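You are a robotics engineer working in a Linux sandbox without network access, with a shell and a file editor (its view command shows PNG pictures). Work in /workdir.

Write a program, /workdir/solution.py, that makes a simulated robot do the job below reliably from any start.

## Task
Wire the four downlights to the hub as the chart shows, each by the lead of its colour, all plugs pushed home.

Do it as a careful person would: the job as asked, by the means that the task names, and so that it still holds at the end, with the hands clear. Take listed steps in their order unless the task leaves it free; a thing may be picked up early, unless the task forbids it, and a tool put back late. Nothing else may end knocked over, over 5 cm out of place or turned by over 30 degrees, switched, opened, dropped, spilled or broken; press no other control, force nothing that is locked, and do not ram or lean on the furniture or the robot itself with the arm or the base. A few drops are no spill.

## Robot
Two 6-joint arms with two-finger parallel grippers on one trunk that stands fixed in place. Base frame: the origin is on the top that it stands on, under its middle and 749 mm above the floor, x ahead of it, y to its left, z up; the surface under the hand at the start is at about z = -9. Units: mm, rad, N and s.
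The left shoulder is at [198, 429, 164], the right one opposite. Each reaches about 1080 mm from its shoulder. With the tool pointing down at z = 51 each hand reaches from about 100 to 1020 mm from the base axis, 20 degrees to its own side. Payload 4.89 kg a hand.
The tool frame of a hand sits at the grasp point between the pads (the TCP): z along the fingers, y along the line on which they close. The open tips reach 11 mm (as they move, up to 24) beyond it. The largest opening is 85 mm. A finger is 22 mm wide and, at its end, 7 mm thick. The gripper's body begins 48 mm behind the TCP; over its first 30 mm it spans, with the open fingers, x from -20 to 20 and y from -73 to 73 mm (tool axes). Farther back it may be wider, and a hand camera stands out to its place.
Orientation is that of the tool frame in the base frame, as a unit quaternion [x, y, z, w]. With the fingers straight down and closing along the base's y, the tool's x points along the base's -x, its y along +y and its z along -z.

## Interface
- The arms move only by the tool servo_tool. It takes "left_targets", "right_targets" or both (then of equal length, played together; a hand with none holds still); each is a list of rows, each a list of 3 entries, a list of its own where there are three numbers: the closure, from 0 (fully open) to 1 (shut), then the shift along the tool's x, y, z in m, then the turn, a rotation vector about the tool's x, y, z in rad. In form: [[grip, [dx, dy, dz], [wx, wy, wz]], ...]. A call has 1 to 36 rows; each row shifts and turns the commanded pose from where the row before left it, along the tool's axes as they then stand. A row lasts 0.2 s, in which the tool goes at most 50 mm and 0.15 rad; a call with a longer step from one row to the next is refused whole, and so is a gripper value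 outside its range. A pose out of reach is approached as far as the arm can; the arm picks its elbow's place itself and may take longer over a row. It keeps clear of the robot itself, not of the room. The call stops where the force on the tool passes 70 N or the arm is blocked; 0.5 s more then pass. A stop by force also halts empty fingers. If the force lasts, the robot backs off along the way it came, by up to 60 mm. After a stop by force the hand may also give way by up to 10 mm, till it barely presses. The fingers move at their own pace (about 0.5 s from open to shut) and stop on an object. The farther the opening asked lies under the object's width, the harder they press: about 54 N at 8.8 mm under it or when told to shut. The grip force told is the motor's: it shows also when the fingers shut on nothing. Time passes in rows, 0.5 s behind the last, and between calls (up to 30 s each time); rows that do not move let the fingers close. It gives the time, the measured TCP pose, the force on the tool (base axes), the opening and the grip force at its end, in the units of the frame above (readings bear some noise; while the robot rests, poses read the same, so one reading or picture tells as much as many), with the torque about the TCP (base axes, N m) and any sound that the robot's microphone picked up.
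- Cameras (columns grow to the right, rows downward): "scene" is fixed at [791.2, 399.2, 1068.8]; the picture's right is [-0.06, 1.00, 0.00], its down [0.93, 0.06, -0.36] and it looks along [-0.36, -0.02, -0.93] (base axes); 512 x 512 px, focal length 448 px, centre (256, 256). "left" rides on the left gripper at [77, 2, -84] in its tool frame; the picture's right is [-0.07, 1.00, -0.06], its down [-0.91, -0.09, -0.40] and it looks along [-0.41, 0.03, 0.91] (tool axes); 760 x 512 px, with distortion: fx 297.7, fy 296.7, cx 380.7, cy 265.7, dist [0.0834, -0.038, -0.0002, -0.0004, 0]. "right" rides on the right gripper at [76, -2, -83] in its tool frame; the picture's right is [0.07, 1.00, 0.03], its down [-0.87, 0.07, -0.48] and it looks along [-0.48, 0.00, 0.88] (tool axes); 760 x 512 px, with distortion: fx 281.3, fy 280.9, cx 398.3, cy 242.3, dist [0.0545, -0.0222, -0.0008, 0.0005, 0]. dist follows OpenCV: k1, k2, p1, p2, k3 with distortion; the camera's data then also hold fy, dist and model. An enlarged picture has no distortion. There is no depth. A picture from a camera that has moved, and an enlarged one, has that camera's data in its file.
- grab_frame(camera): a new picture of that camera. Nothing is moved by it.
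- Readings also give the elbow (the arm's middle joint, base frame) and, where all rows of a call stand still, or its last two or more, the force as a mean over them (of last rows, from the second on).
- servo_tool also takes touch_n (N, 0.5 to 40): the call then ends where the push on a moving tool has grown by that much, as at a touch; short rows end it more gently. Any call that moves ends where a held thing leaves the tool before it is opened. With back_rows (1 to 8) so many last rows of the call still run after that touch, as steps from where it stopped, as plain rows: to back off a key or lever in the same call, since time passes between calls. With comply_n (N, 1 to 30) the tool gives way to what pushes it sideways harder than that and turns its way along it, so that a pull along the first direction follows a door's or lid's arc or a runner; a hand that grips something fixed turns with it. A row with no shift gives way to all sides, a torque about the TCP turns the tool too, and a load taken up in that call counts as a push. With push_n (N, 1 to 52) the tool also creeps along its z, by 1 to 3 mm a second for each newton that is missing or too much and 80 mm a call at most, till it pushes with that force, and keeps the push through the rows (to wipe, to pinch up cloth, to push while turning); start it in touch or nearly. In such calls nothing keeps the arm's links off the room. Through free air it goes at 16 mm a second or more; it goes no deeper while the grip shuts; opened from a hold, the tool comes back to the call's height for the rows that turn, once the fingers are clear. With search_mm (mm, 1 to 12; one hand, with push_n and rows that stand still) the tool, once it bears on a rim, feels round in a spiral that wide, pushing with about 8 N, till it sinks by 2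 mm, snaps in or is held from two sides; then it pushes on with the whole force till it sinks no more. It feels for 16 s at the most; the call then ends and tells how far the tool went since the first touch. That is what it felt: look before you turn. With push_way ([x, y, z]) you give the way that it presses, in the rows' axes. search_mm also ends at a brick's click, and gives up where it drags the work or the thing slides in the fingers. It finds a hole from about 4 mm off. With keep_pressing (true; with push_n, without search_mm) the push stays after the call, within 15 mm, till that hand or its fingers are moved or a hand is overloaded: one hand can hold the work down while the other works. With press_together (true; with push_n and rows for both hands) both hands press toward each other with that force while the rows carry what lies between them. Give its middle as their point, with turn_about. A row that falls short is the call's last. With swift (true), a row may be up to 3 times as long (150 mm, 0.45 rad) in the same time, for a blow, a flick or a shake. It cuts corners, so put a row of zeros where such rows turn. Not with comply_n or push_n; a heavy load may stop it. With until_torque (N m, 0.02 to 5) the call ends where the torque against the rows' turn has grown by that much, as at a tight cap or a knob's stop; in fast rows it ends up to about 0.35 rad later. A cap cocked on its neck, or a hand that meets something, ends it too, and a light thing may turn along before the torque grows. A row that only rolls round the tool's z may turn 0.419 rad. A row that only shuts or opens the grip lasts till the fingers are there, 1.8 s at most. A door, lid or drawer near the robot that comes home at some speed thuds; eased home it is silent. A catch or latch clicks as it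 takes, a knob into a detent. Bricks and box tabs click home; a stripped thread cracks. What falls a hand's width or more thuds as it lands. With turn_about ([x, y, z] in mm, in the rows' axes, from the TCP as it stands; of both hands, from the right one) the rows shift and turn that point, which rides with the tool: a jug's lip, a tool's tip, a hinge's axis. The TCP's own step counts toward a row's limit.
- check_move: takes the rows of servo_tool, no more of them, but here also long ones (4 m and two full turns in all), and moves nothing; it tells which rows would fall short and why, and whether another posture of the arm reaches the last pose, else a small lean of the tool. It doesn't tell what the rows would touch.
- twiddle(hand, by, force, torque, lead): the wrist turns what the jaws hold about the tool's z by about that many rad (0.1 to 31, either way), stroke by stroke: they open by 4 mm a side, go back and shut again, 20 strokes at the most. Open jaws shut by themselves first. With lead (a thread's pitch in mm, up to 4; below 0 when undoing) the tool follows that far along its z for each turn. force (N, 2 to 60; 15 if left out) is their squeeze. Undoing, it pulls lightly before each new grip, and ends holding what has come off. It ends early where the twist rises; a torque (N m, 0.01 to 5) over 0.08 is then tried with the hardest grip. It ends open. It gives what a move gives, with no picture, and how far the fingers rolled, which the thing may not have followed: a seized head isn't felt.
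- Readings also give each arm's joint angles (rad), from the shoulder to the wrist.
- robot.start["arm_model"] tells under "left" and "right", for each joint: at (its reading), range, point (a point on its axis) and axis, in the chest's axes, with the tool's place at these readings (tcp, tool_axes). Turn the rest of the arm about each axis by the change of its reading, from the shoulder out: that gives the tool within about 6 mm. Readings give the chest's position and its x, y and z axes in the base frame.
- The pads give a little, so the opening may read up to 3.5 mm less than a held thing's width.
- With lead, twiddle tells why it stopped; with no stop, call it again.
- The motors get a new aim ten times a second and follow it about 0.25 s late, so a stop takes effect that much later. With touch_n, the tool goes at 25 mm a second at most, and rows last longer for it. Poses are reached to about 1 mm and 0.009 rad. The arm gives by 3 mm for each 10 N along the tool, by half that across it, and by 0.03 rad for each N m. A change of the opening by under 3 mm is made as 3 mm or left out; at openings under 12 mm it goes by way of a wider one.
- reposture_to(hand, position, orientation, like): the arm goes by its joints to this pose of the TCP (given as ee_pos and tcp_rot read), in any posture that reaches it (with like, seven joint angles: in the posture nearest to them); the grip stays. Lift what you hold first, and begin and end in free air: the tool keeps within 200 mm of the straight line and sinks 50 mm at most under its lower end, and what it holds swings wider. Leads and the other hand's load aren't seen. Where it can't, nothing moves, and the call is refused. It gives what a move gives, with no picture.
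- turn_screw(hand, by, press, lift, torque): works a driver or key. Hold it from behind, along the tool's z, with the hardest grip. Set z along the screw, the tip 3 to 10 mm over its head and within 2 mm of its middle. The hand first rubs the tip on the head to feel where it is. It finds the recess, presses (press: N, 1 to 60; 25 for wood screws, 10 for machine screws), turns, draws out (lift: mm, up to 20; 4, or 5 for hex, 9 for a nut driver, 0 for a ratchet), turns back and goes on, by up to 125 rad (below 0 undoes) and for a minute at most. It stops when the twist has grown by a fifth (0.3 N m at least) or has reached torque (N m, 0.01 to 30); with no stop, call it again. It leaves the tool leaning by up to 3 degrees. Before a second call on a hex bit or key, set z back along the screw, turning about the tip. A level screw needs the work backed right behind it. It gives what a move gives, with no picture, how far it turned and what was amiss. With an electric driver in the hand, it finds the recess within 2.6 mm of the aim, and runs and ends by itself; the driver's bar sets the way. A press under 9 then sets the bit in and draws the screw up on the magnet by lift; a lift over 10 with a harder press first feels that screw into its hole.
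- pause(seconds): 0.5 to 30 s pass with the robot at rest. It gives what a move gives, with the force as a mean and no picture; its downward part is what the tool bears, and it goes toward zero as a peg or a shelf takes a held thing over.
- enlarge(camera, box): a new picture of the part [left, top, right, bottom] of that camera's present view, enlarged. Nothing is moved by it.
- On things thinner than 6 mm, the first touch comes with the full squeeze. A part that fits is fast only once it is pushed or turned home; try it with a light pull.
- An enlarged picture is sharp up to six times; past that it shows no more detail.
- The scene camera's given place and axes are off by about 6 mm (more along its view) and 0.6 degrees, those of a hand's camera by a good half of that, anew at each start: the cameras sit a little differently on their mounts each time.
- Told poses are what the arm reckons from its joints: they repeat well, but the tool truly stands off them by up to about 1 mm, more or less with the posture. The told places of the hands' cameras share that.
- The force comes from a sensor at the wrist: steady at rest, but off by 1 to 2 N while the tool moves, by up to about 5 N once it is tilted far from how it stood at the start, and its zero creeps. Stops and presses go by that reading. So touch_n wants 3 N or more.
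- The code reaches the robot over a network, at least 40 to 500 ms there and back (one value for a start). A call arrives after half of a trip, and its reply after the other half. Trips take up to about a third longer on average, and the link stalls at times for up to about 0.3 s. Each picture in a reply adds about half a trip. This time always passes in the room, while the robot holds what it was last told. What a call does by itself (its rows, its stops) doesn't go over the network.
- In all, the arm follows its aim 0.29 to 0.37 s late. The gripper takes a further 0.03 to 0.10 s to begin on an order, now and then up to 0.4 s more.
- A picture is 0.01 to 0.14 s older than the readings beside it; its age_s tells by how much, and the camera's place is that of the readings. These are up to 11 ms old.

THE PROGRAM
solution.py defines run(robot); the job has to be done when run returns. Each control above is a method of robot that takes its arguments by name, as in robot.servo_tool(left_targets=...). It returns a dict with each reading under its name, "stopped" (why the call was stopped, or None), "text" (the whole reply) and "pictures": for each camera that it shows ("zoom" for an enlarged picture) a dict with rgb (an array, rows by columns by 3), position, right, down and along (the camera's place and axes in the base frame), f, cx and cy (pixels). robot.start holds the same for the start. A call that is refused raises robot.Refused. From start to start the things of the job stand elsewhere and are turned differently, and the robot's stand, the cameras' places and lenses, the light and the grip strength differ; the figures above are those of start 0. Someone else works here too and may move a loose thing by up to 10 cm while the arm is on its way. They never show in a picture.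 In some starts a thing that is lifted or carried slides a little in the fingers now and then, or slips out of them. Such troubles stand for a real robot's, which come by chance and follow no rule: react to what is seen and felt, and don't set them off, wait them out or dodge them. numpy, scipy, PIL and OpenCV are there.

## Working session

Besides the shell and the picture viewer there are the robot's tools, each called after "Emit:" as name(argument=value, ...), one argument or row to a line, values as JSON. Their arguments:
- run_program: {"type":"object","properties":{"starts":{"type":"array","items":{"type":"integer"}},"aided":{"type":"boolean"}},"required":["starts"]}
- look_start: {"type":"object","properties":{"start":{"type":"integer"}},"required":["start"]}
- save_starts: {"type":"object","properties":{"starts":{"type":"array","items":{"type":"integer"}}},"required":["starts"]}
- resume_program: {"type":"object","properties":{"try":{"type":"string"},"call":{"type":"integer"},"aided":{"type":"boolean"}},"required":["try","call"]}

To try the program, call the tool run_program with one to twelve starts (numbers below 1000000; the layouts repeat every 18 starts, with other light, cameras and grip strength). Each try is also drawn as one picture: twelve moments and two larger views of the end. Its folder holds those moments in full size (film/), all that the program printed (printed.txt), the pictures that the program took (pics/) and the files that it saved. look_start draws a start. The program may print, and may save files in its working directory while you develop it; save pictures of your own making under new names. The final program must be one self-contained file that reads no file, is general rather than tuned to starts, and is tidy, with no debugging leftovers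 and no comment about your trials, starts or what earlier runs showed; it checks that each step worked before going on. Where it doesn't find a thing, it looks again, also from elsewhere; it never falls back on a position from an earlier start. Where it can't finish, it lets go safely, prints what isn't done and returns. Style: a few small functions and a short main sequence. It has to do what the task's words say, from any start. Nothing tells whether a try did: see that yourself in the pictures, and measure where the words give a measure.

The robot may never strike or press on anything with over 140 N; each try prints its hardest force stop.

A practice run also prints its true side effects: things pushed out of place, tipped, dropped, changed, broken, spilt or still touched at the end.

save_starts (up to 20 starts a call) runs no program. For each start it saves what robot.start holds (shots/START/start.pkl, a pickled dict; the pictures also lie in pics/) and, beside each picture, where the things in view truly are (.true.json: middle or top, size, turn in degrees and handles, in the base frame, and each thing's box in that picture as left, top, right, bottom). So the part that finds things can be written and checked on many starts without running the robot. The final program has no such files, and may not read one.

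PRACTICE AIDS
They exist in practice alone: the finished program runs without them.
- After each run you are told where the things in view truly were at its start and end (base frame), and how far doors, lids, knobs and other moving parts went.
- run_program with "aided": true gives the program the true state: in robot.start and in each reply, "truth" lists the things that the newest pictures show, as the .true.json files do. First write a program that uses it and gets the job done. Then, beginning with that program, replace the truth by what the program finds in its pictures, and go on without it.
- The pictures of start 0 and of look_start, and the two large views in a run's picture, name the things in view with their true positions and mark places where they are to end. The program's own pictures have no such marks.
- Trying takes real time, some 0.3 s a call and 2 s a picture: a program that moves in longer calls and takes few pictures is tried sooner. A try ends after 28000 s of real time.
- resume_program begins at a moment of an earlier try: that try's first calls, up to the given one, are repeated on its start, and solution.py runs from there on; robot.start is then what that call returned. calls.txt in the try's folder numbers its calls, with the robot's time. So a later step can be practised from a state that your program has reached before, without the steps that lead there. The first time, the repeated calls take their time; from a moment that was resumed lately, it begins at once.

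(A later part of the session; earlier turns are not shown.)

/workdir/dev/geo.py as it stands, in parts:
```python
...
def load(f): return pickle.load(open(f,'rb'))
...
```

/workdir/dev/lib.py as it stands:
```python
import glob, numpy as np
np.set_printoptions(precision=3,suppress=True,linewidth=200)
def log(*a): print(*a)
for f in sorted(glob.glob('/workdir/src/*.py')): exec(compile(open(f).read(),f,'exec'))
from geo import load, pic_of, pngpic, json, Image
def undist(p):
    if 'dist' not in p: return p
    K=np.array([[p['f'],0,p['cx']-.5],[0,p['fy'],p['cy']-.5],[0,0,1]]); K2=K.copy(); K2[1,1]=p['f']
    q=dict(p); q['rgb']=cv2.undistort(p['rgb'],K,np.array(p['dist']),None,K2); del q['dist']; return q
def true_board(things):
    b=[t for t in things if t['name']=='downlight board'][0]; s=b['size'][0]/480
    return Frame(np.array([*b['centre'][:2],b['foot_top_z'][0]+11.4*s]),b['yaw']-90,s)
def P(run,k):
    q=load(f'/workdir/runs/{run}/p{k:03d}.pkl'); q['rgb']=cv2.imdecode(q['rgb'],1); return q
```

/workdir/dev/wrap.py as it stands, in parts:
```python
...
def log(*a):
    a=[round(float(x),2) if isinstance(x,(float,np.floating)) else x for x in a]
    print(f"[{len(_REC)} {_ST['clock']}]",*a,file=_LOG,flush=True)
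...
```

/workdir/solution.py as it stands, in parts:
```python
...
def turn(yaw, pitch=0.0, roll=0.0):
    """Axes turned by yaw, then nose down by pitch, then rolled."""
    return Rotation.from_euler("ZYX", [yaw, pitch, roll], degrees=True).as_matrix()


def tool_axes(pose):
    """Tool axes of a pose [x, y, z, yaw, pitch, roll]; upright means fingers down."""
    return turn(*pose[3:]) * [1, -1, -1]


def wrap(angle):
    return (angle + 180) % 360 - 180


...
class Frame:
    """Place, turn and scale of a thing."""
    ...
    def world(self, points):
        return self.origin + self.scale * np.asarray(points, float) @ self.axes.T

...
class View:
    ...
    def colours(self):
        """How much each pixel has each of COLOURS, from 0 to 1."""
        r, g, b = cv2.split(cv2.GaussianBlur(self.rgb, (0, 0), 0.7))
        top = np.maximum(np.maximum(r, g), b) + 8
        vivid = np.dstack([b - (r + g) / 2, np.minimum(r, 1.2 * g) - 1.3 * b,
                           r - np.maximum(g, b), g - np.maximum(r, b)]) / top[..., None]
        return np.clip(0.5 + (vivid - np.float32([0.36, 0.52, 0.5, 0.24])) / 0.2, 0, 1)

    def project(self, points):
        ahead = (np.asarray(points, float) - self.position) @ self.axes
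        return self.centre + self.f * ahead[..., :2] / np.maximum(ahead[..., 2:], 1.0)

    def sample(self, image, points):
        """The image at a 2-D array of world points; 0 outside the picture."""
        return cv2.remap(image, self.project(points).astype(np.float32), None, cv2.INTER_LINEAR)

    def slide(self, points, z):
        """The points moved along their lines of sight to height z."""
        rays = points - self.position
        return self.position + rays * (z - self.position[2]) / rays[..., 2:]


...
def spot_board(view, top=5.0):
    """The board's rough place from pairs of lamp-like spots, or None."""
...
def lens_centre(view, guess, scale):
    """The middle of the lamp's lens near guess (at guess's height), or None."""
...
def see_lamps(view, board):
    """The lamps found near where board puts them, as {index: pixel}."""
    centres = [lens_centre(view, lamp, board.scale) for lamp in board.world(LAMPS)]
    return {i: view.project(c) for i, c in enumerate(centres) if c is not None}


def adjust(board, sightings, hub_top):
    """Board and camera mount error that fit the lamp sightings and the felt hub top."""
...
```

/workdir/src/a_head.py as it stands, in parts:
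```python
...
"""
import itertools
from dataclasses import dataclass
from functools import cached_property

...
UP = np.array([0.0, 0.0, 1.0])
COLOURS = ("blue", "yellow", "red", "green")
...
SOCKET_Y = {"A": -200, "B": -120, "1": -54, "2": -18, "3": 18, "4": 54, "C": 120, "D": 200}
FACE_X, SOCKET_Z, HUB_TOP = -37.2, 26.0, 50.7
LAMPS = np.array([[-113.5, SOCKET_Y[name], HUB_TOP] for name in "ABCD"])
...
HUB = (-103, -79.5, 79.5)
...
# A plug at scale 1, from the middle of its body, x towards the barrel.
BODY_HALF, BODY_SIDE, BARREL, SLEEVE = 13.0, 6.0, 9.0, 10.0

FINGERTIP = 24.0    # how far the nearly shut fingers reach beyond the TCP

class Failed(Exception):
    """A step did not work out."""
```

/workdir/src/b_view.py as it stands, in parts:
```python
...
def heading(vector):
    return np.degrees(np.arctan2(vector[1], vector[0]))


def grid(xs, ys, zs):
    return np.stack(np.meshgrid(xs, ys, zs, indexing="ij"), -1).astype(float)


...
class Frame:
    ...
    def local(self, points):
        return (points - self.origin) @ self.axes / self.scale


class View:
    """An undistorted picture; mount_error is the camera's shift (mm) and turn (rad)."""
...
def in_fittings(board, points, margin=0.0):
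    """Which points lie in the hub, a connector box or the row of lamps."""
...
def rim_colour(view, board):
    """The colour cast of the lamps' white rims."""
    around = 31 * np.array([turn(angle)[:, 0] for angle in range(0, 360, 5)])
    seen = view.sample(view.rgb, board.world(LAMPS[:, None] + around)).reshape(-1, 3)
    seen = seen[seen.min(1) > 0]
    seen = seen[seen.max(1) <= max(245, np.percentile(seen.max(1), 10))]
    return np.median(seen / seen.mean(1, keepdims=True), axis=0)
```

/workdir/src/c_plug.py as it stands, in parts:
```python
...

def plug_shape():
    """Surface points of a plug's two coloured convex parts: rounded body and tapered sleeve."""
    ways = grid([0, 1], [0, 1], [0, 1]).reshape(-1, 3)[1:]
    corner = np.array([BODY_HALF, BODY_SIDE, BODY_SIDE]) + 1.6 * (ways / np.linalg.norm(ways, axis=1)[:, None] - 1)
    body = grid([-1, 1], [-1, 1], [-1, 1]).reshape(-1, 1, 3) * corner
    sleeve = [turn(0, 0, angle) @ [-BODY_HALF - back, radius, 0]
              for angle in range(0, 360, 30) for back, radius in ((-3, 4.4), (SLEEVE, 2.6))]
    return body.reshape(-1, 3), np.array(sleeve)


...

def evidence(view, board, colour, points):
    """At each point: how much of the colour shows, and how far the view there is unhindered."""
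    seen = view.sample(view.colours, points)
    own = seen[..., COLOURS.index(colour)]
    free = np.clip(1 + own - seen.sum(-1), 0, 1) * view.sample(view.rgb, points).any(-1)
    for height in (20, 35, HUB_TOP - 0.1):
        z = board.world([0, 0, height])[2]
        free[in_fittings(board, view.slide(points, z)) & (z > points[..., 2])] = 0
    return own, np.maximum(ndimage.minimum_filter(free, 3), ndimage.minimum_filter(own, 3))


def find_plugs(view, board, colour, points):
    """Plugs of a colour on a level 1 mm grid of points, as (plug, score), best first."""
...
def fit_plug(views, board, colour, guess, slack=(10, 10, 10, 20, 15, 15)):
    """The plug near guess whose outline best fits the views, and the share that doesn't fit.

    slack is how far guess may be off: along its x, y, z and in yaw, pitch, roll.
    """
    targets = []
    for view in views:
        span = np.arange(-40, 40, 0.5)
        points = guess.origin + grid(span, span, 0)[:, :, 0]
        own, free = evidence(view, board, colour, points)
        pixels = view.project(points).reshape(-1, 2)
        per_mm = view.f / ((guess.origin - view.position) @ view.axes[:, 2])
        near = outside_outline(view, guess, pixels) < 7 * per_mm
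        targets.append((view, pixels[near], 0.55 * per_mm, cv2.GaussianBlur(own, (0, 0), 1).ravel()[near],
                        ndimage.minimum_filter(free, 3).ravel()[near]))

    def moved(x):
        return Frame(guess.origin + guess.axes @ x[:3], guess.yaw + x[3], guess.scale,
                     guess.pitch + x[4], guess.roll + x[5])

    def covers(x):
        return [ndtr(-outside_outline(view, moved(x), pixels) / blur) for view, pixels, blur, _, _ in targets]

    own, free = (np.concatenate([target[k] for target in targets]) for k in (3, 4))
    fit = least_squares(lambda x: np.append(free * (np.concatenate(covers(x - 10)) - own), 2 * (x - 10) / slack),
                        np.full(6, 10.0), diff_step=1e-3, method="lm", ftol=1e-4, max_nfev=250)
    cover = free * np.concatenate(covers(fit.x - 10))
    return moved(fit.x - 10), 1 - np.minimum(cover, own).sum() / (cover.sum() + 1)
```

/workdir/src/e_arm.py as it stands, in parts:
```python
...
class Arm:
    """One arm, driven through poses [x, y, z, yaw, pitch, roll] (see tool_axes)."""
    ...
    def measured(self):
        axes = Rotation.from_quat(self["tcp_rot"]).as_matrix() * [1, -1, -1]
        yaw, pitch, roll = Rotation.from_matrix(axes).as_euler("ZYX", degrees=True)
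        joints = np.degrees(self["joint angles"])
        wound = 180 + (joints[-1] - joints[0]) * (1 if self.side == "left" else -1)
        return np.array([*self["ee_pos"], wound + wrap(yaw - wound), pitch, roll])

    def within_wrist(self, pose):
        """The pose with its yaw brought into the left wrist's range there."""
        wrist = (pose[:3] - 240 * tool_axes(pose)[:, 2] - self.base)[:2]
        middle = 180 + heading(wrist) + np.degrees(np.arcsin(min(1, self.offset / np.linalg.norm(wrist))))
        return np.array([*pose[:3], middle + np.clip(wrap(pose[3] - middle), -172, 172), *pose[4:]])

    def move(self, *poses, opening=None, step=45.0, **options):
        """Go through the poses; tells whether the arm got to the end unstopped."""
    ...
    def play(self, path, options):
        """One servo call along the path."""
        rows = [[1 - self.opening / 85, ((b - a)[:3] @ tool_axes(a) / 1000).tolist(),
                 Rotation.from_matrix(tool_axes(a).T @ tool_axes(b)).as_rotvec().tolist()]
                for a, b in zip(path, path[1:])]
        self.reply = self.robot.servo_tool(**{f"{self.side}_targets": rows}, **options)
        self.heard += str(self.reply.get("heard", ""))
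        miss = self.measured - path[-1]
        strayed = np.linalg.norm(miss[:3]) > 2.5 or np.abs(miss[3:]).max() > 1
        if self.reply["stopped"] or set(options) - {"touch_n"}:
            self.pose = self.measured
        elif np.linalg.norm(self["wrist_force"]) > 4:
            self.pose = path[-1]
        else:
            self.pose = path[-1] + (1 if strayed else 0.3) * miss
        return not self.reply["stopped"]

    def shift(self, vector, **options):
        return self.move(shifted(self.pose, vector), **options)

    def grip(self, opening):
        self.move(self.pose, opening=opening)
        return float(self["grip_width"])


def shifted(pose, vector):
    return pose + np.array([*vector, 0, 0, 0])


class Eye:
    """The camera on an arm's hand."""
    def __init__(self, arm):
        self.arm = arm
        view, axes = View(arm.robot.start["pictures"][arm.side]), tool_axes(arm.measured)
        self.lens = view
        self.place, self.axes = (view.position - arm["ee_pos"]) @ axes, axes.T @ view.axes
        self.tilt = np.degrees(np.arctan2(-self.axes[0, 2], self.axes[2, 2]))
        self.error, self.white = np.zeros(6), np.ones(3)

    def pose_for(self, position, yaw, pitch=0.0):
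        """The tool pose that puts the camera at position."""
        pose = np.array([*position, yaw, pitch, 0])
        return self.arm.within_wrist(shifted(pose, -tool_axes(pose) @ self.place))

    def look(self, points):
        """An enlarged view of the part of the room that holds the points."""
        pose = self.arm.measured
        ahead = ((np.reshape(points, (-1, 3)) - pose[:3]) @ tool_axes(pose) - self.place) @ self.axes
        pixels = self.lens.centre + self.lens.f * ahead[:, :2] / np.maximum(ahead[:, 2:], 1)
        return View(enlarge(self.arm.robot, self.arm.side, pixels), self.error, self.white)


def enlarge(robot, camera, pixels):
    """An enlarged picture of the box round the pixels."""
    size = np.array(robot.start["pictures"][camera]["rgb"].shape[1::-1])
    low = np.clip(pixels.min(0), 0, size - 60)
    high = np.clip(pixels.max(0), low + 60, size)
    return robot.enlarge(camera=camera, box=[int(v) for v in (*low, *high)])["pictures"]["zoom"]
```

View /workdir/v/m.png

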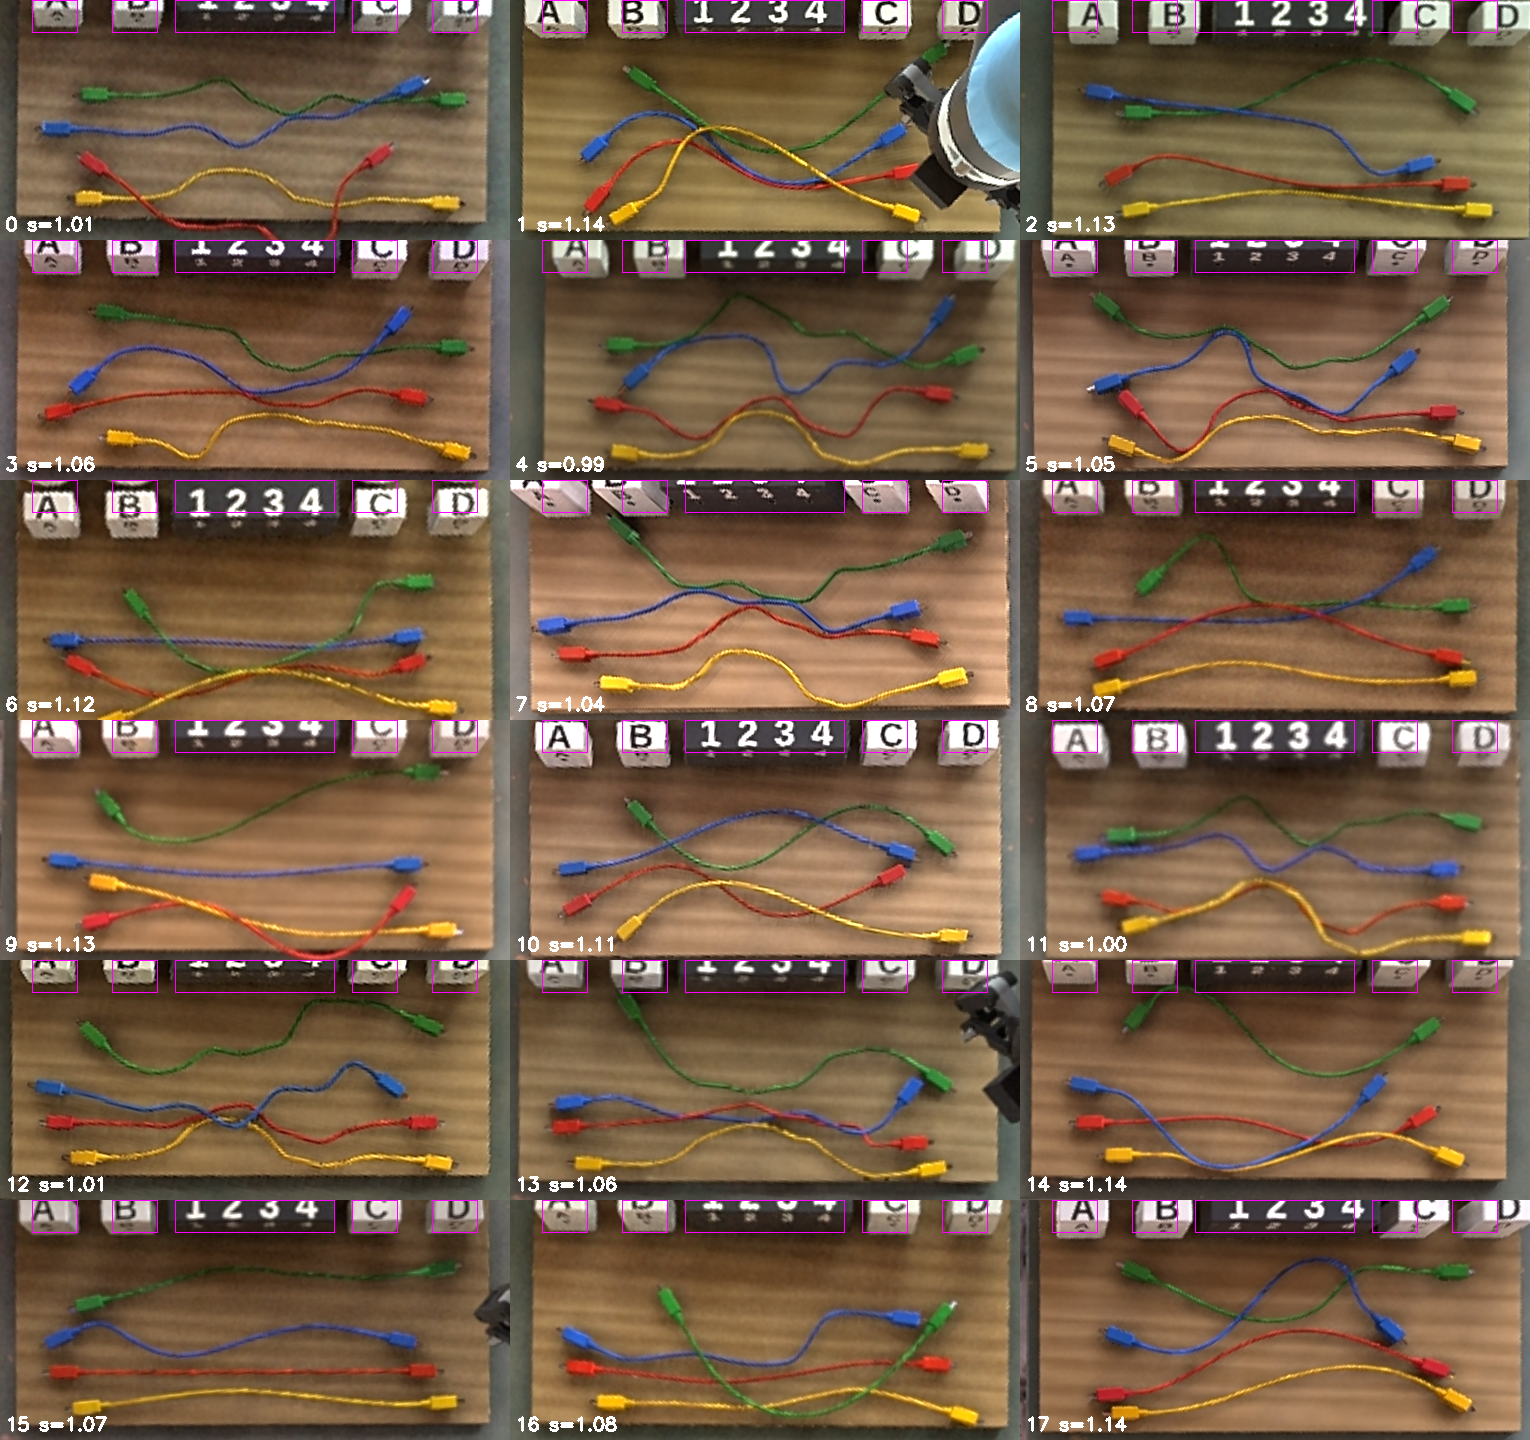

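```bash
cd /workdir && grep -E "^[0-9]+\.0 " runs/006_start0/printed.txt | cut -c1-90; grep -v "^\[.*cal" runs/008_start5/log.txt | cut -c1-170 | tail -32; export PYTHONPATH=dev:$PYTHONPATH; python - <<'EOF'
from lib import *
import os
o=[]
for d in sorted(os.listdir('shots'),key=int):
    st=load(f'shots/{d}/start.pkl'); p=st['pictures']['left']; R=Rotation.from_quat(st['left_tcp_rot']).as_matrix()
    a=p['along']@R; pl=(p['position']-st['left_ee_pos'])@R; t=np.degrees(np.arctan2(-a[0],a[2]))
    o.append([*pl,t,np.degrees(np.arctan(p['cy']/p['fy']))-t,p['f'],*st['left_ee_pos'],*st['right_ee_pos']])
print(np.min(o,0),np.max(o,0),sep='\n')
print([P('009_start5',k)['rgb'].shape for k in (4,6,8,14)])
EOF
```

```text
26.0 [26.4  0.2 -0.9] [0.8 0.3 0.6] None
25.0 [25.   0.3 -0.9] [0.8 0.5 0.1] None
24.0 [24.4  1.  -0.7] [ 0.3 -0.   0.4] None
23.0 [23.6  0.2 -0.9] [1.1 0.5 0.3] None
22.0 [22.3  0.2 -0.9] [2.1 0.2 0.4] None
21.0 [21.8 -0.  -0.7] [ 4.1 -0.1  0.6] None
20.0 [21.2 -0.6 -0.2] [ 6.  -2.9 -0.3] None
19.0 [20.6 -0.8 -0.4] [ 5.5 -3.4 -1.1] None
18.0 [19.9 -0.8 -0.1] [ 7.1 -4.1 -1.6] None
17.0 [19.4 -0.7 -0.1] [ 8.3 -3.8 -2.3] None
16.0 [19.2 -0.8 -0.2] [ 9.  -4.2 -2.3] None
15.0 [17.5 -0.9 -0.2] [ 9.3 -4.3 -2.4] None
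14.0 [17.5 -0.9 -0.2] [ 9.3 -4.2 -2.2] None
13.0 [16.3 -0.8 -0.3] [ 9.1 -3.7 -2.1] None
12.0 [14.9 -0.7 -0.1] [ 9.2 -3.6 -2.3] snap
11.0 [14.6 -0.8 -0.1] [12.1 -3.2 -2.3] None
10.0 [14.5 -0.7 -0.1] [13.7 -3.5 -2.7] None
9.0 [14.4 -0.8 -0. ] [18.3 -2.9 -3.5] None
26.0 [26.7  0.2 -0.2] [0.3 0.4 0.5] None
25.0 [25.1  0.2 -0.1] [0.  0.1 0.5] None
24.0 [24.6  0.9 -0.4] [ 1.2 -0.7  0.6] None
23.0 [24.4  0.6 -0.4] [4.4 0.2 0.2] None
22.0 [24.4  0.6 -0.4] [6.5 2.5 0.6] None
21.0 [24.3  0.7 -0.3] [ 8.2  0.4 -0.1] None
20.0 [24.3  0.6 -0.3] [12.   0.8 -0.6] None
19.0 [24.2  0.7 -0.2] [15.4  0.2 -1.3] None
18.0 [24.1  0.6 -0.2] [15.4  0.4 -1. ] None
17.0 [21.9  0.7 -1. ] [13.5  0.4 -2.3] None
16.0 [21.7  0.7 -1. ] [15.3 -0.4 -4.1] None
15.0 [17.7  1.  -2.4] [ 6.8  2.6 -3.8] None
14.0 [17.   1.  -2.3] [ 7.8  1.3 -4.7] None
13.0 [16.5  0.9 -2.4] [ 8.9  1.3 -4.9] None
12.0 [16.2  1.1 -2.3] [11.4 -1.3 -5.8] None
11.0 [16.1  0.9 -2.3] [13.2  0.8 -5.6] None
10.0 [14.8  0.9 -2.2] [12.3 -1.8 -5.6] None
9.0 [12.9  0.5 -2.1] [12.3 -2.2 -6. ] None
[25 46.7]   > left hand out of reach, approached as far as the arm can: row 1 (row 1: joint 6 at its end (1 is at the should
[26 48.0]   > left hand out of reach, approached as far as the arm can: row 1 (row 1: joint 6 at its end (1 is at the should
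[26 48.0] front [568.8   79.9  115.1  343.63  19.8    1.82]
[28 50.8]   > left hand out of reach, approached as far as the arm can: row 2 (row 2: joint 6 at its end (1 is at the should
[29 53.5] hub 79.8 [ 0.3 -0.1  1.1]
[30 55.0]   > left hand out of reach, approached as far as the arm can: row 2 (row 2: joint 6 at its end (1 is at the should
[31 57.7] lamp 79.5 [0.3 0.3 0.9]
[32 59.2]   > left hand out of reach, approached as far as the arm can: row 2 (row 2: joint 6 at its end (1 is at the should
[33 61.9] box 79.9 [0.2 0.8 0.6]
[34 63.4]   > left hand out of reach, approached as far as the arm can: row 2 (row 2: joint 6 at its end (1 is at the should
[35 66.1] board 80.0 [0.5 0.  0.5]
[38 72.5]   > stopped in row 10 (right hand): the force on the tool changed by as much as was asked; the commanded pose now 
[38 72.5] touch [ 0.47 -0.2  -3.83  0.06 -0.22 -0.08] [-1.5 -2.1  3.5]
[39 74.0] press [ 2.87 -2.4  -7.63  0.26 -0.08  0.35] [-1.6 -7.9 20.7]
[40 76.0]   > left hand out of reach, approached as far as the arm can: row 1 (row 1: joint 6 at its end (1 is at the should
[41 77.3]   > left hand out of reach, approached as far as the arm can: row 1 (row 1: joint 6 at its end (1 is at the should
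[41 77.3] at -120 [ 31.65 -48.61 144.25 125.33  18.92   3.97] [ 0.9 -0.2  0.5] [-1.6 -7.9 20.7]
[43 79.2]   > left hand out of reach, approached as far as the arm can: row 1 (row 1: joint 6 at its end (1 is at the should
[44 80.5]   > left hand out of reach, approached as far as the arm can: row 1 (row 1: joint 6 at its end (1 is at the should
[45 81.8]   > left hand out of reach, approached as far as the arm can: row 1 (row 1: joint 6 at its end (1 is at the should
[45 81.8] at -200 [-20.11  15.51 142.05 124.25  18.49   5.28] [0.2 0.2 0.3] [-1.6 -7.9 20.7]
[47 83.7]   > left hand out of reach, approached as far as the arm can: row 1 (row 1: joint 6 at its end (1 is at the should
[48 85.0]   > left hand out of reach, approached as far as the arm can: row 1 (row 1: joint 6 at its end (1 is at the should
[49 86.3] push D [  -7.84 -395.8   141.75] [ 0.54 -0.28  0.  ] [-6.03 -5.35 20.7 ]
[50 87.6] push D [ -10.08 -395.61  142.05] [-0.  -0.5  0.6] [-6.03 -5.35 20.7 ]
[51 88.9] push D [ -11.94 -396.09  141.15] [ 0.6 -0.2  0.5] [-6.03 -5.35 20.7 ]
[52 90.2] push D [ -13.98 -395.81  141.85] [ 0.56 -0.42  0.8 ] [-6.03 -5.35 20.7 ]
[53 91.5] push D [ -15.78 -395.7   141.15] [ 0.48 -0.36  0.3 ] [-6.03 -5.35 20.7 ]
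[54 92.8] push D [ -18.   -396.16  141.35] [ 0.82 -0.24  0.2 ] [-6.03 -5.35 20.7 ]
[55 95.0] push D [ -20.06 -395.23  140.75] [ 0.1 -0.2  0.4] [-6.03 -5.35 20.7 ]
[56 96.3]   > left hand out of reach, approached as far as the arm can: row 1 (row 1: joint 6 at its end (1 is at the should
[57 97.8] cpu 0.52
[  76.2     -6.     -85.8     20.762    9.759  182.8    155.     134.4    256.     382.5   -281.9    245.5  ]
[ 85.797   5.04  -79.3    30.582  29.327 348.4   634.9   917.7   348.4   653.6    86.5   356.1  ]
[(511, 760, 3), (511, 760, 3), (511, 760, 3), (511, 760, 3)]
```

```bash
cd /workdir && export PYTHONPATH=dev:$PYTHONPATH; python - <<'EOF'
from lib import *
import os
class R: pass
for d in range(18):
    st=load(f'shots/{d}/start.pkl'); r=R(); r.start=st; a=Arm(r,'left')
    th=json.load(open(f'shots/{d}/pics/000_scene.true.json'))['things']; T=true_board(th)
    if d==0: print(a.base,a.offset,st['arm_model']['left']['range'])
    v=View(st['pictures']['scene']); v=View(st['pictures']['scene'],white=rim_colour(v,T))
    out=[]
    for t in th:
        if t['name'].endswith('plug'):
            c=np.array(t['centre']); l=T.local(c); col=t['name'].split()[0]
            f=find_plugs(v,T,col,c+grid(np.arange(-50,50),np.arange(-50,50),0)[:,:,0])
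            if not f: continue
            y=(f[0][0].yaw-T.yaw)%180+(180 if l[1]<0 else 0)+T.yaw
            w=(c-a.base)[:2]; mid=180+heading(w)+np.degrees(np.arcsin(min(1,a.offset/np.linalg.norm(w))))
            out.append(f"{col[0]}{'+' if l[1]>0 else '-'}{y-mid:.0f}")
    print(d,' '.join(out))
EOF
```

```text
[ 60. 420.   0.] 134.06113 [[-2.96706, 2.96706], [-1.65806, 1.95477], [0.0, 0.0], [0.03491, 2.86234], [-1.15192, 4.76475], [-2.96706, 2.96706], [-3.05433, 3.05433]]
0 b-137 b+-49 y-130 y+-90 r-102 r+-37 g-147 g+-78
1 b-187 b+-36 y-160 y+-92 r-183 r+-60 g-110 g+-40
2 b-134 b+-52 y-143 y+-82 r-166 r+-78 g-140 g+-105
3 b-186 b+-9 y-129 y+-87 r-155 r+-78 g-140 g+-72
4 b-184 b+-0 y-129 y+-76 r-134 r+-77 g-148 g+-49
5 b-163 b+-26 y-118 y+-99 r-90 r+-75 g-109 g+-38
6 b-141 b+-63 y-152 y+-81 r-108 r+-55 g-89 g+-73
7 b-151 b+-50 y-134 y+-62 r-138 r+-75 g-106 g+-54
8 b-130 b+-48 y-144 y+-87 r-155 r+-104 g-178 g+-85
9 b-136 b+-75 y-121 y+-82 r-149 r+-25 g-98 g+-75
10 b-144 b+-97 y-167 y+-86 r-161 r+-47 g-83 g+-123
11 b-142 b+-78 y-144 y+-84 r-127 r+-80 g-141 g+-102
12 b-141 b+-94 y-135 y+-75 r-148 r+-61 g-103 g+-84
13 b-154 b+-14 y-139 y+-61 r-143 r+-68 g-89 g+-98
14 b-131 b+-15 y-133 y+-100 r-137 r+-44 g-193 g+-29
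15 b-164 b+-83 y-137 y+-82 r-141 r+-78 g-155 g+-68
16 b-116 b+-78 y-129 y+-101 r-134 r+-85 g-73 g+-34
17 b-123 b+-102 y-137 y+-105 r-139 r+-90 g-117 g+-67
```

```bash
cd /workdir && python - <<'EOF'
import re
p='src/a_head.py'; s=open(p).read()
s=s.replace('import itertools\n','import itertools\nfrom collections import Counter\n').replace('from dataclasses import dataclass\n','from dataclasses import dataclass, replace\n')
s=s.replace('''BODY_HALF, BODY_SIDE, BARREL, SLEEVE = 13.0, 6.0, 9.0, 10.0
''','''BODY_HALF, BODY_SIDE, BARREL, SLEEVE = 13.0, 6.0, 9.0, 10.0
LEAD = 380.0        # from plug to plug of a stretched lead
''')
open(p,'w').write(s)

p='src/e_arm.py'; s=open(p).read()
s=s.replace("middle + np.clip(wrap(pose[3] - middle), -172, 172)","middle + min(20 + wrap(pose[3] - middle - 20), 171)")
s=s.replace("        self.tilt = np.degrees(np.arctan2(-self.axes[0, 2], self.axes[2, 2]))\n","")
open(p,'w').write(s)

p='src/c_plug.py'; s=open(p).read()
old=s[s.index('def plug_shape'):s.index('def evidence')]
new='''def rings(*sections):
    """Points round a plug's axis, for each (x, radius)."""
    return np.array([turn(0, 0, angle) @ [x, radius, 0] for angle in range(0, 360, 30) for x, radius in sections])


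def rounded_box(half, radius):
    ways = grid([0, 1], [0, 1], [0, 1]).reshape(-1, 3)[1:]
    corner = np.array(half) + radius * (ways / np.linalg.norm(ways, axis=1)[:, None] - 1)
    return (grid([-1, 1], [-1, 1], [-1, 1]).reshape(-1, 1, 3) * corner).reshape(-1, 3)


COLOURED_PARTS = (rounded_box([BODY_HALF, BODY_SIDE, BODY_SIDE], 1.6),
                  rings((3 - BODY_HALF, 4.4), (-BODY_HALF - SLEEVE, 2.6)))
METAL_PARTS = (rings((BODY_HALF, 2.7), (BODY_HALF + BARREL, 2.7)),)


def outside_outline(view, plug, pixels, parts=COLOURED_PARTS):
    """How far each pixel lies outside the outline of a plug's convex parts, in mm."""
    distances = []
    for part in parts:
        corners = view.project(plug.world(part))
        hull = corners[cv2.convexHull(corners.astype(np.float32), returnPoints=False)[:, 0]]
        normals = (np.roll(hull, -1, axis=0) - hull)[:, ::-1] * [1, -1]
        normals /= np.linalg.norm(normals, axis=1)[:, None] + 1e-9
        distances.append((normals @ pixels.T - (normals * hull).sum(1)[:, None]).max(0))
    return np.min(distances, axis=0) * abs((plug.origin - view.position) @ view.axes[:, 2]) / view.f


'''
s=s.replace(old,new)
old=s[s.index('    targets = []\n'):s.index('    def moved')]
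new='''    targets = []
    for view in views:
        span = np.arange(-40, 40, 0.5)
        points = guess.origin + grid(span, span, 0)[:, :, 0]
        own, free = evidence(view, board, colour, points)
        pixels = view.project(points).reshape(-1, 2)
        near = outside_outline(view, guess, pixels) < 7
        if guess.local(view.position)[0] > 0:
            near &= outside_outline(view, guess, pixels, METAL_PARTS) > 1
        targets.append((view, pixels[near], cv2.GaussianBlur(own, (0, 0), 1).ravel()[near],
                        ndimage.minimum_filter(free, 3).ravel()[near]))

'''
s=s.replace(old,new)
s=s.replace("pixels) / blur) for view, pixels, blur, _, _ in targets]","pixels) / 0.55) for view, pixels, _, _ in targets]").replace("for k in (3, 4))","for k in (2, 3))")
open(p,'w').write(s)
EOF
cat > src/b_wchart.py <<'EOF'


# ---------------------------------------------------------------- the chart

def chart_colours(view):
    """The colour that the chart gives each socket, or None.

    A line just under the chart's terminals crosses all eight wire ends in the sockets' order.
    """
    labels = np.uint8((view.colours.argmax(-1) + 1) * (view.colours.max(-1) > 0.4))
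    height, width = labels.shape
    votes = Counter()
    for angle in range(-40, 41):
        turned = cv2.getRotationMatrix2D((width / 2, height / 2), angle, 1)
        for row in cv2.warpAffine(labels, turned, (width, height), flags=cv2.INTER_NEAREST):
            starts = 1 + np.flatnonzero((row[1:] > 0) & (row[:-1] == 0))
            for i in range(len(starts) - 7):
                ends, gaps = row[starts[i:i + 8]].tolist(), np.diff(starts[i:i + 8])
                if len(set(ends[2:6])) == len(set(ends[:2] + ends[6:])) == 4 and gaps.max() < 4 * gaps.min():
                    votes[tuple(ends)] += 1
    log("chart", votes)  # DEV
    for ends, count in votes.most_common(1):
        if count >= max(15, 0.8 * votes.total()):
            return {socket: COLOURS[end - 1] for socket, end in zip(SOCKET_Y, ends)}
    return None
EOF
cat > src/d_grasp.py <<'EOF'


# ---------------------------------------------------------------- grasps

@dataclass
class Grasp:
    pose: np.ndarray
    opening: float
    cost: float
    firm: bool      # good enough to plug in with, not just to shift the plug


def finger_points(opening):
    """Points on both fingers, in tool axes."""
    rise = np.array([0, 6, 12, 18, 20, 27, 34, 41, 47, 54, 62, 72])
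    thick = np.interp(rise, [18, 20, 47, 72], [7.5, 14, 32, 50])
    wide = np.interp(rise, [18, 20, 47], [11, 13.5, 19.5])
    return np.concatenate([np.column_stack([along * wide, side * (opening / 2 + thick), FINGERTIP - rise])
                           for along in (-1, -0.5, 0, 0.5, 1) for side in (-1, 1)] +
                          [np.column_stack([along * wide, side * (opening + thick) / 2, FINGERTIP - rise])
                           for along in (-1, 1) for side in (-1, -0.6, 0.6, 1)])


def clutter(view, plug, points):
    """How much of the points something coloured other than the plug covers, from 0 to 1."""
    beside = outside_outline(view, plug, view.project(points)) > 1.2
    x, y, _ = plug.local(points).T
    beside &= (x > 0) | (np.abs(y) > 4)
    return np.mean(view.sample(view.colours, points[None])[0].max(-1) * beside)


def plan_grasp(view, board, plug, arm):
    """The best way to take a plug that keeps the fingers off the fittings and other leads, or None."""
    best = None
    yaw = arm.within_wrist(np.array([*plug.origin, plug.yaw, 0, 0]))[3]
    width = 2 * BODY_SIDE * plug.scale + 0.4 * abs(wrap(yaw - plug.yaw))
    slope = plug.pitch if abs(plug.pitch) > 3 else 0.0
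    options = itertools.product({-2: 0, 1: 0.5, -7: 0.5, -12: 2, -24: 6, -36: 8}.items(),    # along the plug
                                {0: 0, -15: 1.5, -30: 5, 15: 5}.items(),                      # leaning ahead
                                {0: 0, 10: 1, -10: 1, 20: 5, -20: 5, 30: 8, -30: 8}.items(),  # leaning aside
                                {(9, 0): 0, (5, 0): 0.5, (5, 1): 0.7, (5, -1): 0.7}.items())  # play, offset
    for option in sorted(options, key=lambda option: sum(cost for _, cost in option)):
        (along, lean, roll, (play, aside)), costs = zip(*option)
        if best and sum(costs) >= best.cost:
            break
        tips = plug.world([along, aside, 0])
        pose = arm.within_wrist(np.array([*tips, yaw, np.clip(slope + lean, -40, 40), roll]))
        axes = tool_axes(pose)
        between = grid(np.linspace(-12, 12, 17), np.linspace(-1, 1, 25) * (width + play) / 2, 0).reshape(-1, 3)
        beneath = between + np.sign(between) * [0, 8, 0]
        pinched, trodden = (clutter(view, plug, tips + points @ axes.T) for points in (between, beneath))
        fingers = tips + (finger_points(width + play) - [0, 0, FINGERTIP]) @ axes.T
        floor = min(board.origin[2], plug.origin[2] - BODY_SIDE * plug.scale + 2) + (4.5 if trodden > 0.01 else 1)
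        sink = min(BODY_SIDE * plug.scale, (fingers[:, 2].min() - floor) / -axes[2, 2])
        cost = sum(costs) + 150 * pinched + 15 * trodden
        if not in_fittings(board, fingers + sink * axes[:, 2], 1.5).any() and not (best and best.cost <= cost):
            best = Grasp(shifted(pose, (sink - FINGERTIP) * axes[:, 2]), width + play, cost, max(costs) < 5)
    return best
EOF
cat > src/f_job.py <<'EOF'


# ---------------------------------------------------------------- the job

class Job:
    """What is known of the board, and the steps that work on it."""

    def __init__(self, robot):
        self.robot = robot
        self.hand, self.holder = Arm(robot, "left"), Arm(robot, "right")
        self.eye = Eye(self.hand)
        self.board = self.hub_top = self.lamp_marks = None
        self.chart, self.home = {}, set()
        self.held = None        # the held plug, in the axes of the upright hand

    def travel(self, pose, **options):
        """Take the empty hand to a pose, over the top of the fittings."""
        pose = self.hand.within_wrist(np.asarray(pose, float))
        clear = self.board.world([0, 0, HUB_TOP])[2] + FINGERTIP + 25
        way = [shifted(p, (clear - p[2]) * UP) for p in (self.hand.pose, pose) if p[2] < clear]
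        if not self.hand.move(*way, pose, **options):
            raise Failed("the arm was stopped on its way")

    def look_from(self, position, yaw, pitch, points):
        self.travel(self.eye.pose_for(position, yaw, pitch))
        return self.eye.look(points)

    def overview(self):
        """A view of the whole board from above."""
        board = self.board
        return self.look_from(board.world([40, 0, 460]), board.yaw + 180, -14,
                              board.world(grid([-150, 220], [-290, 290], [0, HUB_TOP])))

    def park(self):
        """Both hands up and out to their own sides."""
        for arm, place in ((self.holder, [550, -330]), (self.hand, [300, 780])):
            high = [380, arm.pose[3], 0, 0]
            arm.move(shifted(arm.pose, max(0, 380 - arm.pose[2]) * UP), [*place, *high], opening=20)

    def spot(self):
        """Find the board roughly, with the scene camera or else from over the table."""
        for place in (None, [500, 300], [550, 0], [400, 550]):
            if place:
                self.hand.move(self.eye.pose_for([*place, 560], 220, -12))
            picture = enlarge(self.robot, "left" if place else "scene", np.array([[0, 0], [9999, 9999]]))
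            self.board = spot_board(View(picture))
            if self.board:
                return
        raise Failed("the board is not to be seen")

    def feel_hub(self):
        """The height of the hub's top, by touch."""
        top = self.board.world([(HUB[0] + FACE_X) / 2, 20, HUB_TOP])
        self.travel([*top + (FINGERTIP + 30) * UP, self.board.yaw + 180, 0, 0], opening=12)
        if self.hand.shift(-55 * UP, step=2, touch_n=4):
            raise Failed("the hub is not where it seemed to be")
        return self.hand.measured[2] - FINGERTIP

    def measure_board(self):
        """Fix the board's place and the hand camera's mount from several views of the lamps."""
        self.spot()
        hub_top = self.hub_top or self.feel_hub()
        board = self.board
        row = board.world(grid([-165, -30], [-260, 260], HUB_TOP))
        views = [self.look_from(board.world(place), board.yaw + yaw, 0, row) for place, yaw in (
            ([-90, -160, 195], 180), ([-90, 160, 195], 180), ([-60, 150, 350], 90),
            ([-80, 0, 320], 180), ([-60, -150, 320], 260))] + [self.overview()]
        sightings = [(view.picture, see_lamps(view, board)) for view in views]
        log("lamps", [list(s[1]) for s in sightings])  # DEV
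        self.board, self.eye.error = adjust(board, sightings, hub_top)
        self.eye.white = rim_colour(View(views[-1].picture, self.eye.error), self.board)
        self.hub_top = hub_top
        self.lamp_marks = self.lamp_places(self.overview())
        log_board(self)  # DEV

    def lamp_places(self, view):
        """Where the view shows the lamps, in the board's frame; NaN for those not found."""
        centres = [lens_centre(view, lamp, self.board.scale) for lamp in self.board.world(LAMPS)]
        return self.board.local(np.array([np.full(3, np.nan) if c is None else c for c in centres]))

    def read_chart(self):
        """Read the chart that stands behind the board."""
        board = self.board
        behind = board.world(grid([-170, -480], [-380, 380], [20, 250]))
        for place, yaw, pitch in (([0, 0, 380], 180, -62), ([-60, 150, 330], 205, -62),
                                  ([-60, -150, 330], 155, -62), ([60, 0, 260], 180, -78)):
            self.chart = chart_colours(self.look_from(board.world(place), board.yaw + yaw, pitch, behind)) or {}
            if self.chart:
                return
        raise Failed("the chart can't be read")

    def hold_board(self):
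        """Press the board down with the other hand, on the rim of the nearest light."""
        arm, board = self.holder, self.board
        pose = np.array([*board.world([-120, -228, HUB_TOP]), board.yaw + 270, 50, 0])
        pose = shifted(pose, 15 * UP - tool_axes(pose) @ [11, 0, FINGERTIP])
        outside = shifted(pose, 20 * UP + board.axes @ [40, -100, 0])
        arm.move([*outside[:2], arm.pose[2], *pose[3:]], outside, opening=0)
        if not arm.move(pose, touch_n=8) or arm.shift(-22 * UP, step=3, touch_n=4):
            raise Failed("the light to hold the board by is not in its place")
        arm.move(*[arm.pose] * 8, push_n=35, push_way=(-UP @ tool_axes(arm.pose)).tolist(), keep_pressing=True)
        log("hold", arm["wrist_force"])  # DEV

    def release_board(self):
        if self.board and self.holder.pose[2] < 250:
            lifted = shifted(self.holder.pose, 35 * UP)
            self.holder.move(lifted, shifted(lifted, self.board.axes @ [40, -100, 0]), step=20)

    def survey(self):
        """An overview; follows the board where it has crept a little."""
        view, board = self.overview(), self.board
        now = self.lamp_places(view)
        seen = ~np.isnan(now + self.lamp_marks)[:, 0]
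        was, now = self.lamp_marks[seen], now[seen]
        log("survey", seen, (now - was)[:, :2].ravel())  # DEV
        if seen.sum() < 3 or np.abs(now - was).max() > 12:
            self.lamp_marks = None
            raise Failed("the board has been moved")
        if np.abs(now - was).max() > 0.5:
            yaw = heading(now[-1] - now[0]) - heading(was[-1] - was[0])
            self.board = Frame(board.world(now.mean(0) - turn(yaw) @ was.mean(0)), board.yaw + yaw, board.scale)
        return view

    def seat(self, socket, out=0.0):
        """A plug that is home in a socket, or that many mm out of it."""
        board = self.board
        place = board.world([FACE_X + BODY_HALF, SOCKET_Y[socket], SOCKET_Z]) + out * board.axes[:, 0]
        return Frame(place, board.yaw + 180, board.scale)

    def loose_plugs(self, view, colour):
        """The plugs of a colour that are in none of their sockets, from light A's side on."""
        board = self.board
        points = board.origin + grid(np.arange(-110, 260), np.arange(-330, 330), BODY_SIDE)[:, :, 0] @ board.axes.T
        seats = [view.slide(self.seat(s).origin, points[0, 0, 2]) for s in self.home if self.chart[s] == colour]
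        found = find_plugs(view, board, colour, points)
        log(" found", colour, [(board.local(p.origin)[:2].round().tolist(), round(wrap(p.yaw - board.yaw)), round(float(s), 2)) for p, s in found])  # DEV
        plugs = [plug for plug, _ in found if all(np.linalg.norm(plug.origin - seat) > 9 for seat in seats)]
        return sorted(plugs[:2 - len(seats)], key=lambda plug: board.local(plug.origin)[1])

    def choose(self, view, tries):
        """The next (socket, plug, place of the lead's other plug).

        Leads near the sockets go first, so that none is laid over one still to be taken,
        and of a lead the plug that has least far to go, unless that would drag the other along.
        """
        choices = []
        for colour in {self.chart[socket] for socket in self.chart.keys() - self.home}:
            both = [socket for socket in SOCKET_Y if self.chart[socket] == colour]
            sockets = [socket for socket in both if socket not in self.home]
            plugs = self.loose_plugs(view, colour)
            if len(plugs) == 1 and self.board.local(plugs[0].origin)[1] > 0:
                sockets.reverse()
            ends = plugs + [self.seat(socket) for socket in both if socket in self.home]
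            for socket, plug in zip(sockets, plugs):
                seat = self.seat(socket, 50).origin
                other = next((end.origin for end in ends if end is not plug), seat)
                grasp = plan_grasp(view, self.board, plug, self.hand)
                cost = np.mean([self.board.local(end.origin)[0] for end in ends]) - 60 * (len(sockets) == 1)
                cost += 0.03 * np.linalg.norm(seat - plug.origin) + 12 * (np.linalg.norm(seat - other) > LEAD - 50)
                cost += 2 * (min(grasp.cost, 15) if grasp else 20) + 30 * tries[socket]
                choices.append((cost, socket, plug, other))
        log("choices", sorted((round(c[0]), c[1]) for c in choices))  # DEV
        if not choices:
            raise Failed("no loose plug is to be seen")
        return min(choices, key=lambda choice: choice[0])[1:]

    def inspect(self, colour, plug):
        """A loose plug's exact pose from two close views, and the one from above."""
        board = self.board
        around = plug.world(grid([-55, 45], [-45, 45], [0, 25]))
        above = np.array([*plug.origin[:2], board.world([0, 0, HUB_TOP])[2] + 150])
        aside = 70 * plug.axes[:, 1] * np.sign(plug.axes[:, 1] @ board.axes[:, 0] + 1e-6)
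        side, top = (self.look_from(place, plug.yaw, -10, around) for place in (above + aside, above))
        found = find_plugs(top, board, colour, plug.origin + grid(np.arange(-45, 45), np.arange(-45, 45), 0)[:, :, 0])
        if not found:
            raise Failed(f"the {colour} plug has gone from its place")
        plug = min(found, key=lambda item: np.linalg.norm(item[0].origin - plug.origin))[0]
        guesses = [replace(plug, origin=top.slide(plug.origin, board.origin[2] + z)) for z in range(-6, 70, 2)]
        patch = grid(np.arange(-12, 13, 2), np.arange(-7, 8), 0)[:, :, 0]
        plug = max(guesses, key=lambda guess: evidence(side, board, colour, guess.world(patch))[0].sum())
        for _ in range(2):
            plug, misfit = fit_plug([side, top], board, colour, plug)
        log_plug("inspect", self, colour, plug, misfit)  # DEV
        if misfit > 0.3:
            raise Failed(f"the {colour} plug can't be made out")
        return plug, top

    def pick(self, colour, plug):
        """Take a plug; tells whether the grasp is good enough to plug it in."""
        hand = self.hand
        plug, view = self.inspect(colour, plug)
        grasp = plan_grasp(view, self.board, plug, hand)
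        if not grasp:
            raise Failed(f"the fingers can't get at the {colour} plug")
        log("grasp", plug.local(grasp.pose[:3]), grasp.pose[3:] - [plug.yaw, 0, 0], grasp.opening, grasp.cost, grasp.firm)  # DEV
        down = tool_axes(grasp.pose)[:, 2]
        self.travel(shifted(grasp.pose, -65 * down), opening=grasp.opening)
        hand.move(grasp.pose, touch_n=7)
        short = (grasp.pose - hand.measured)[:3] @ down
        log("down", short, hand.measured - grasp.pose, hand["wrist_force"], hand["grip_width"])  # DEV
        if short > 8:
            hand.shift(-30 * down)
            raise Failed(f"something is in the way of the {colour} plug")
        excess = hand.grip(0) - 2 * BODY_SIDE * plug.scale
        pose = hand.measured
        self.held = Frame((plug.origin - pose[:3]) @ turn(*pose[3:]) * [1, 0, 1], 0, plug.scale, plug.pitch - pose[4])
        log("gripped", excess, self.held.origin, self.held.pitch, hand["wrist_force"])  # DEV
        self.check_held(colour)  # DEV
        return grasp.firm and abs(excess) < 1.5

    def pose_with(self, plug):
        """The tool pose that brings the held plug to this level place."""
        pose = np.array([*plug.origin, plug.yaw, -self.held.pitch, 0])
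        return shifted(pose, -turn(*pose[3:]) @ self.held.origin)

    def held_plug(self):
        pose = self.hand.measured
        return Frame(pose[:3] + turn(*pose[3:]) @ self.held.origin, pose[3], self.held.scale,
                     pose[4] + self.held.pitch, pose[5])

    def check_held(self, colour):
        """Look how the plug sits in the fingers; tells how far it has slid (mm) and tipped."""
        plug = guess = self.held_plug()
        view = self.eye.look(guess.world(grid([-35, 30], [-22, 22], [-10, 10])))
        for _ in range(2):
            plug, misfit = fit_plug([view], self.board, colour, plug, (3, 0.3, 1, 0.5, 5, 0.1))
        log_plug("held", self, colour, plug, misfit, guess.local(plug.origin), plug.pitch - guess.pitch, plug.yaw - guess.yaw, self.hand["grip_width"])  # DEV
        return plug

    def carry(self, socket, other):
        """Bring the held plug before its socket, round the front of the leads that are in."""
        board, plug = self.board, self.held_plug()
        x, y, z = board.local(plug.origin)
        goal = SOCKET_Y[socket]
        passed = [s for s in self.home if self.chart[s] != self.chart[socket] and (y < SOCKET_Y[s]) != (goal < SOCKET_Y[s])]
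        front = 175 if len(passed) > 1 else max(x, 50)
        height = max(z, 40)
        corners = board.world([[x + 5, y, height], [front, y, height], [front, goal, height], [10, goal, 45]])
        places = np.concatenate([np.linspace(a, b, 2 + int(np.linalg.norm(b - a) / 20))[1:]
                                 for a, b in zip([plug.origin, *corners], corners)])
        reach = max(LEAD - 40, np.linalg.norm(plug.origin - other))
        places = other + (places - other) * np.minimum(1, reach / np.linalg.norm(places - other, axis=1))[:, None]
        places[:, 2] = np.maximum(places[:, 2], plug.origin[2])
        share = np.clip(np.linspace(-0.25, 1.3, len(places)), 0, 1)
        yaws = plug.yaw + share * (self.hand.within_wrist(self.pose_with(self.seat(socket)))[3] - plug.yaw)
        if not self.hand.move(*[self.pose_with(Frame(p, yaw)) for p, yaw in zip(places, yaws)]):
            raise Failed("the plug didn't get to its socket")
        log("carried", self.hand["wrist_force"] @ board.axes)  # DEV

    def insert(self, socket):
        """Push the held plug into the socket till it snaps."""
        hand, board = self.hand, self.board
        barrel = BARREL * board.scale
        home = hand.within_wrist(self.pose_with(self.seat(socket)))
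        before = shifted(home, (barrel + 4) * board.axes[:, 0])
        hand.heard = ""
        hand.move(shifted(before, 15 * UP), before, touch_n=8)
        hand.move(before)
        self.check_held(self.chart[socket])  # DEV
        rest = hand["wrist_force"]
        give = np.zeros(3)
        for out in np.arange(barrel, -9, -2.0):
            hand.move(shifted(home, board.axes @ (give + [out, 0, 0])))
            force = (hand["wrist_force"] - rest) @ board.axes
            left = (hand.measured - home)[:3] @ board.axes
            log("  push", round(out, 1), left, force, hand.heard)  # DEV
            if "snap" in hand.heard:
                return
            if force[0] > (12 if left[0] > barrel - 3 else 30):
                break
            give += 0.1 * force * [0, 1, 2]
        hand.move(before, step=5)
        raise Failed(f"the plug didn't go into socket {socket}")

    def let_go(self):
        hand = self.hand
        hand.grip(hand["grip_width"] + 8)
        self.held = None
        hand.shift(-45 * tool_axes(hand.pose)[:, 2], step=15)

    def lay_down(self):
        """Put the held plug on the board, clear of the fittings."""
        board, plug = self.board, self.held_plug()
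        x, y, z = board.local(plug.origin)
        place = Frame(board.world([max(x, 40), y, BODY_SIDE]), plug.yaw)
        self.hand.shift((place.origin - plug.origin) * [1, 1, 0] + 3 * UP, touch_n=10)
        pose = self.pose_with(place)
        self.hand.move(shifted(pose, 12 * UP), pose, touch_n=4)
        self.let_go()

    def plug_in(self, socket, plug, other):
        colour = self.chart[socket]
        log("=== plug", socket, colour)  # DEV
        if not self.pick(colour, plug):
            raise Failed(f"the {colour} plug has to be taken anew")
        self.carry(socket, other)
        self.check_held(colour)
        self.insert(socket)
        self.hand.move(self.hand.measured)
        self.home.add(socket)
        self.let_go()


def run(robot):
    job, tries = Job(robot), Counter()
    for _ in range(14):
        try:
            if job.lamp_marks is None:
                job.release_board()
                job.park()
                job.measure_board()
                job.read_chart()
                job.hold_board()
            view = job.survey()
            if len(job.home) == len(SOCKET_Y):
                break
            socket, plug, other = job.choose(view, tries)
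            tries[socket] += 1
            job.plug_in(socket, plug, other)
        except (Failed, robot.Refused) as trouble:
            print(trouble)
            log("FAILED", trouble)  # DEV
            if job.held:
                job.lay_down()
    job.release_board()
    job.park()
    print("home", sorted(job.home))
EOF
cat >> dev/wrap.py <<'EOF'
def _tb():
    t=[t for t in (_ST['truth'] or []) if t['name']=='downlight board']
    return t[0] if t else None
def log_board(job):
    b=job.board; t=_tb()
    log('board',b.origin,b.yaw,round(b.scale,4),'err',job.eye.error*[1,1,1,57,57,57],'white',job.eye.white,t and (t['centre'],t['yaw'],t['size']))
    _pk.dump((b.origin,b.yaw,b.scale,job.eye.error,job.eye.white),open('cal.pkl','wb'))
def log_plug(tag,job,colour,p,*more):
    b=job.board; ts=[t for t in (_ST['truth'] or []) if t['name']==colour+' plug']; tr=''
    if ts:
        t=min(ts,key=lambda t:np.linalg.norm(p.origin-t['centre'])); tr=f"true {(t['centre']-p.origin)@turn(p.yaw)} tilt {t['tilt']}"
    log(tag,colour,b.local(p.origin),np.array([wrap(p.yaw-b.yaw),p.pitch,p.roll]),*more,tr)
    _FITS.append((len(_REC),tag,colour,p.origin,p.yaw,p.pitch,p.roll,b.origin,b.yaw,b.scale)); _pk.dump(_FITS,open('fits.pkl','wb'))
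_FITS=[]
EOF
cat > dev/build.sh <<'EOF'
cd /workdir; cat src/*.py $1 dev/wrap.py > solution.py; python -m py_compile solution.py && wc -l solution.py
EOF
sh dev/build.sh
```

```text
886 solution.py
```

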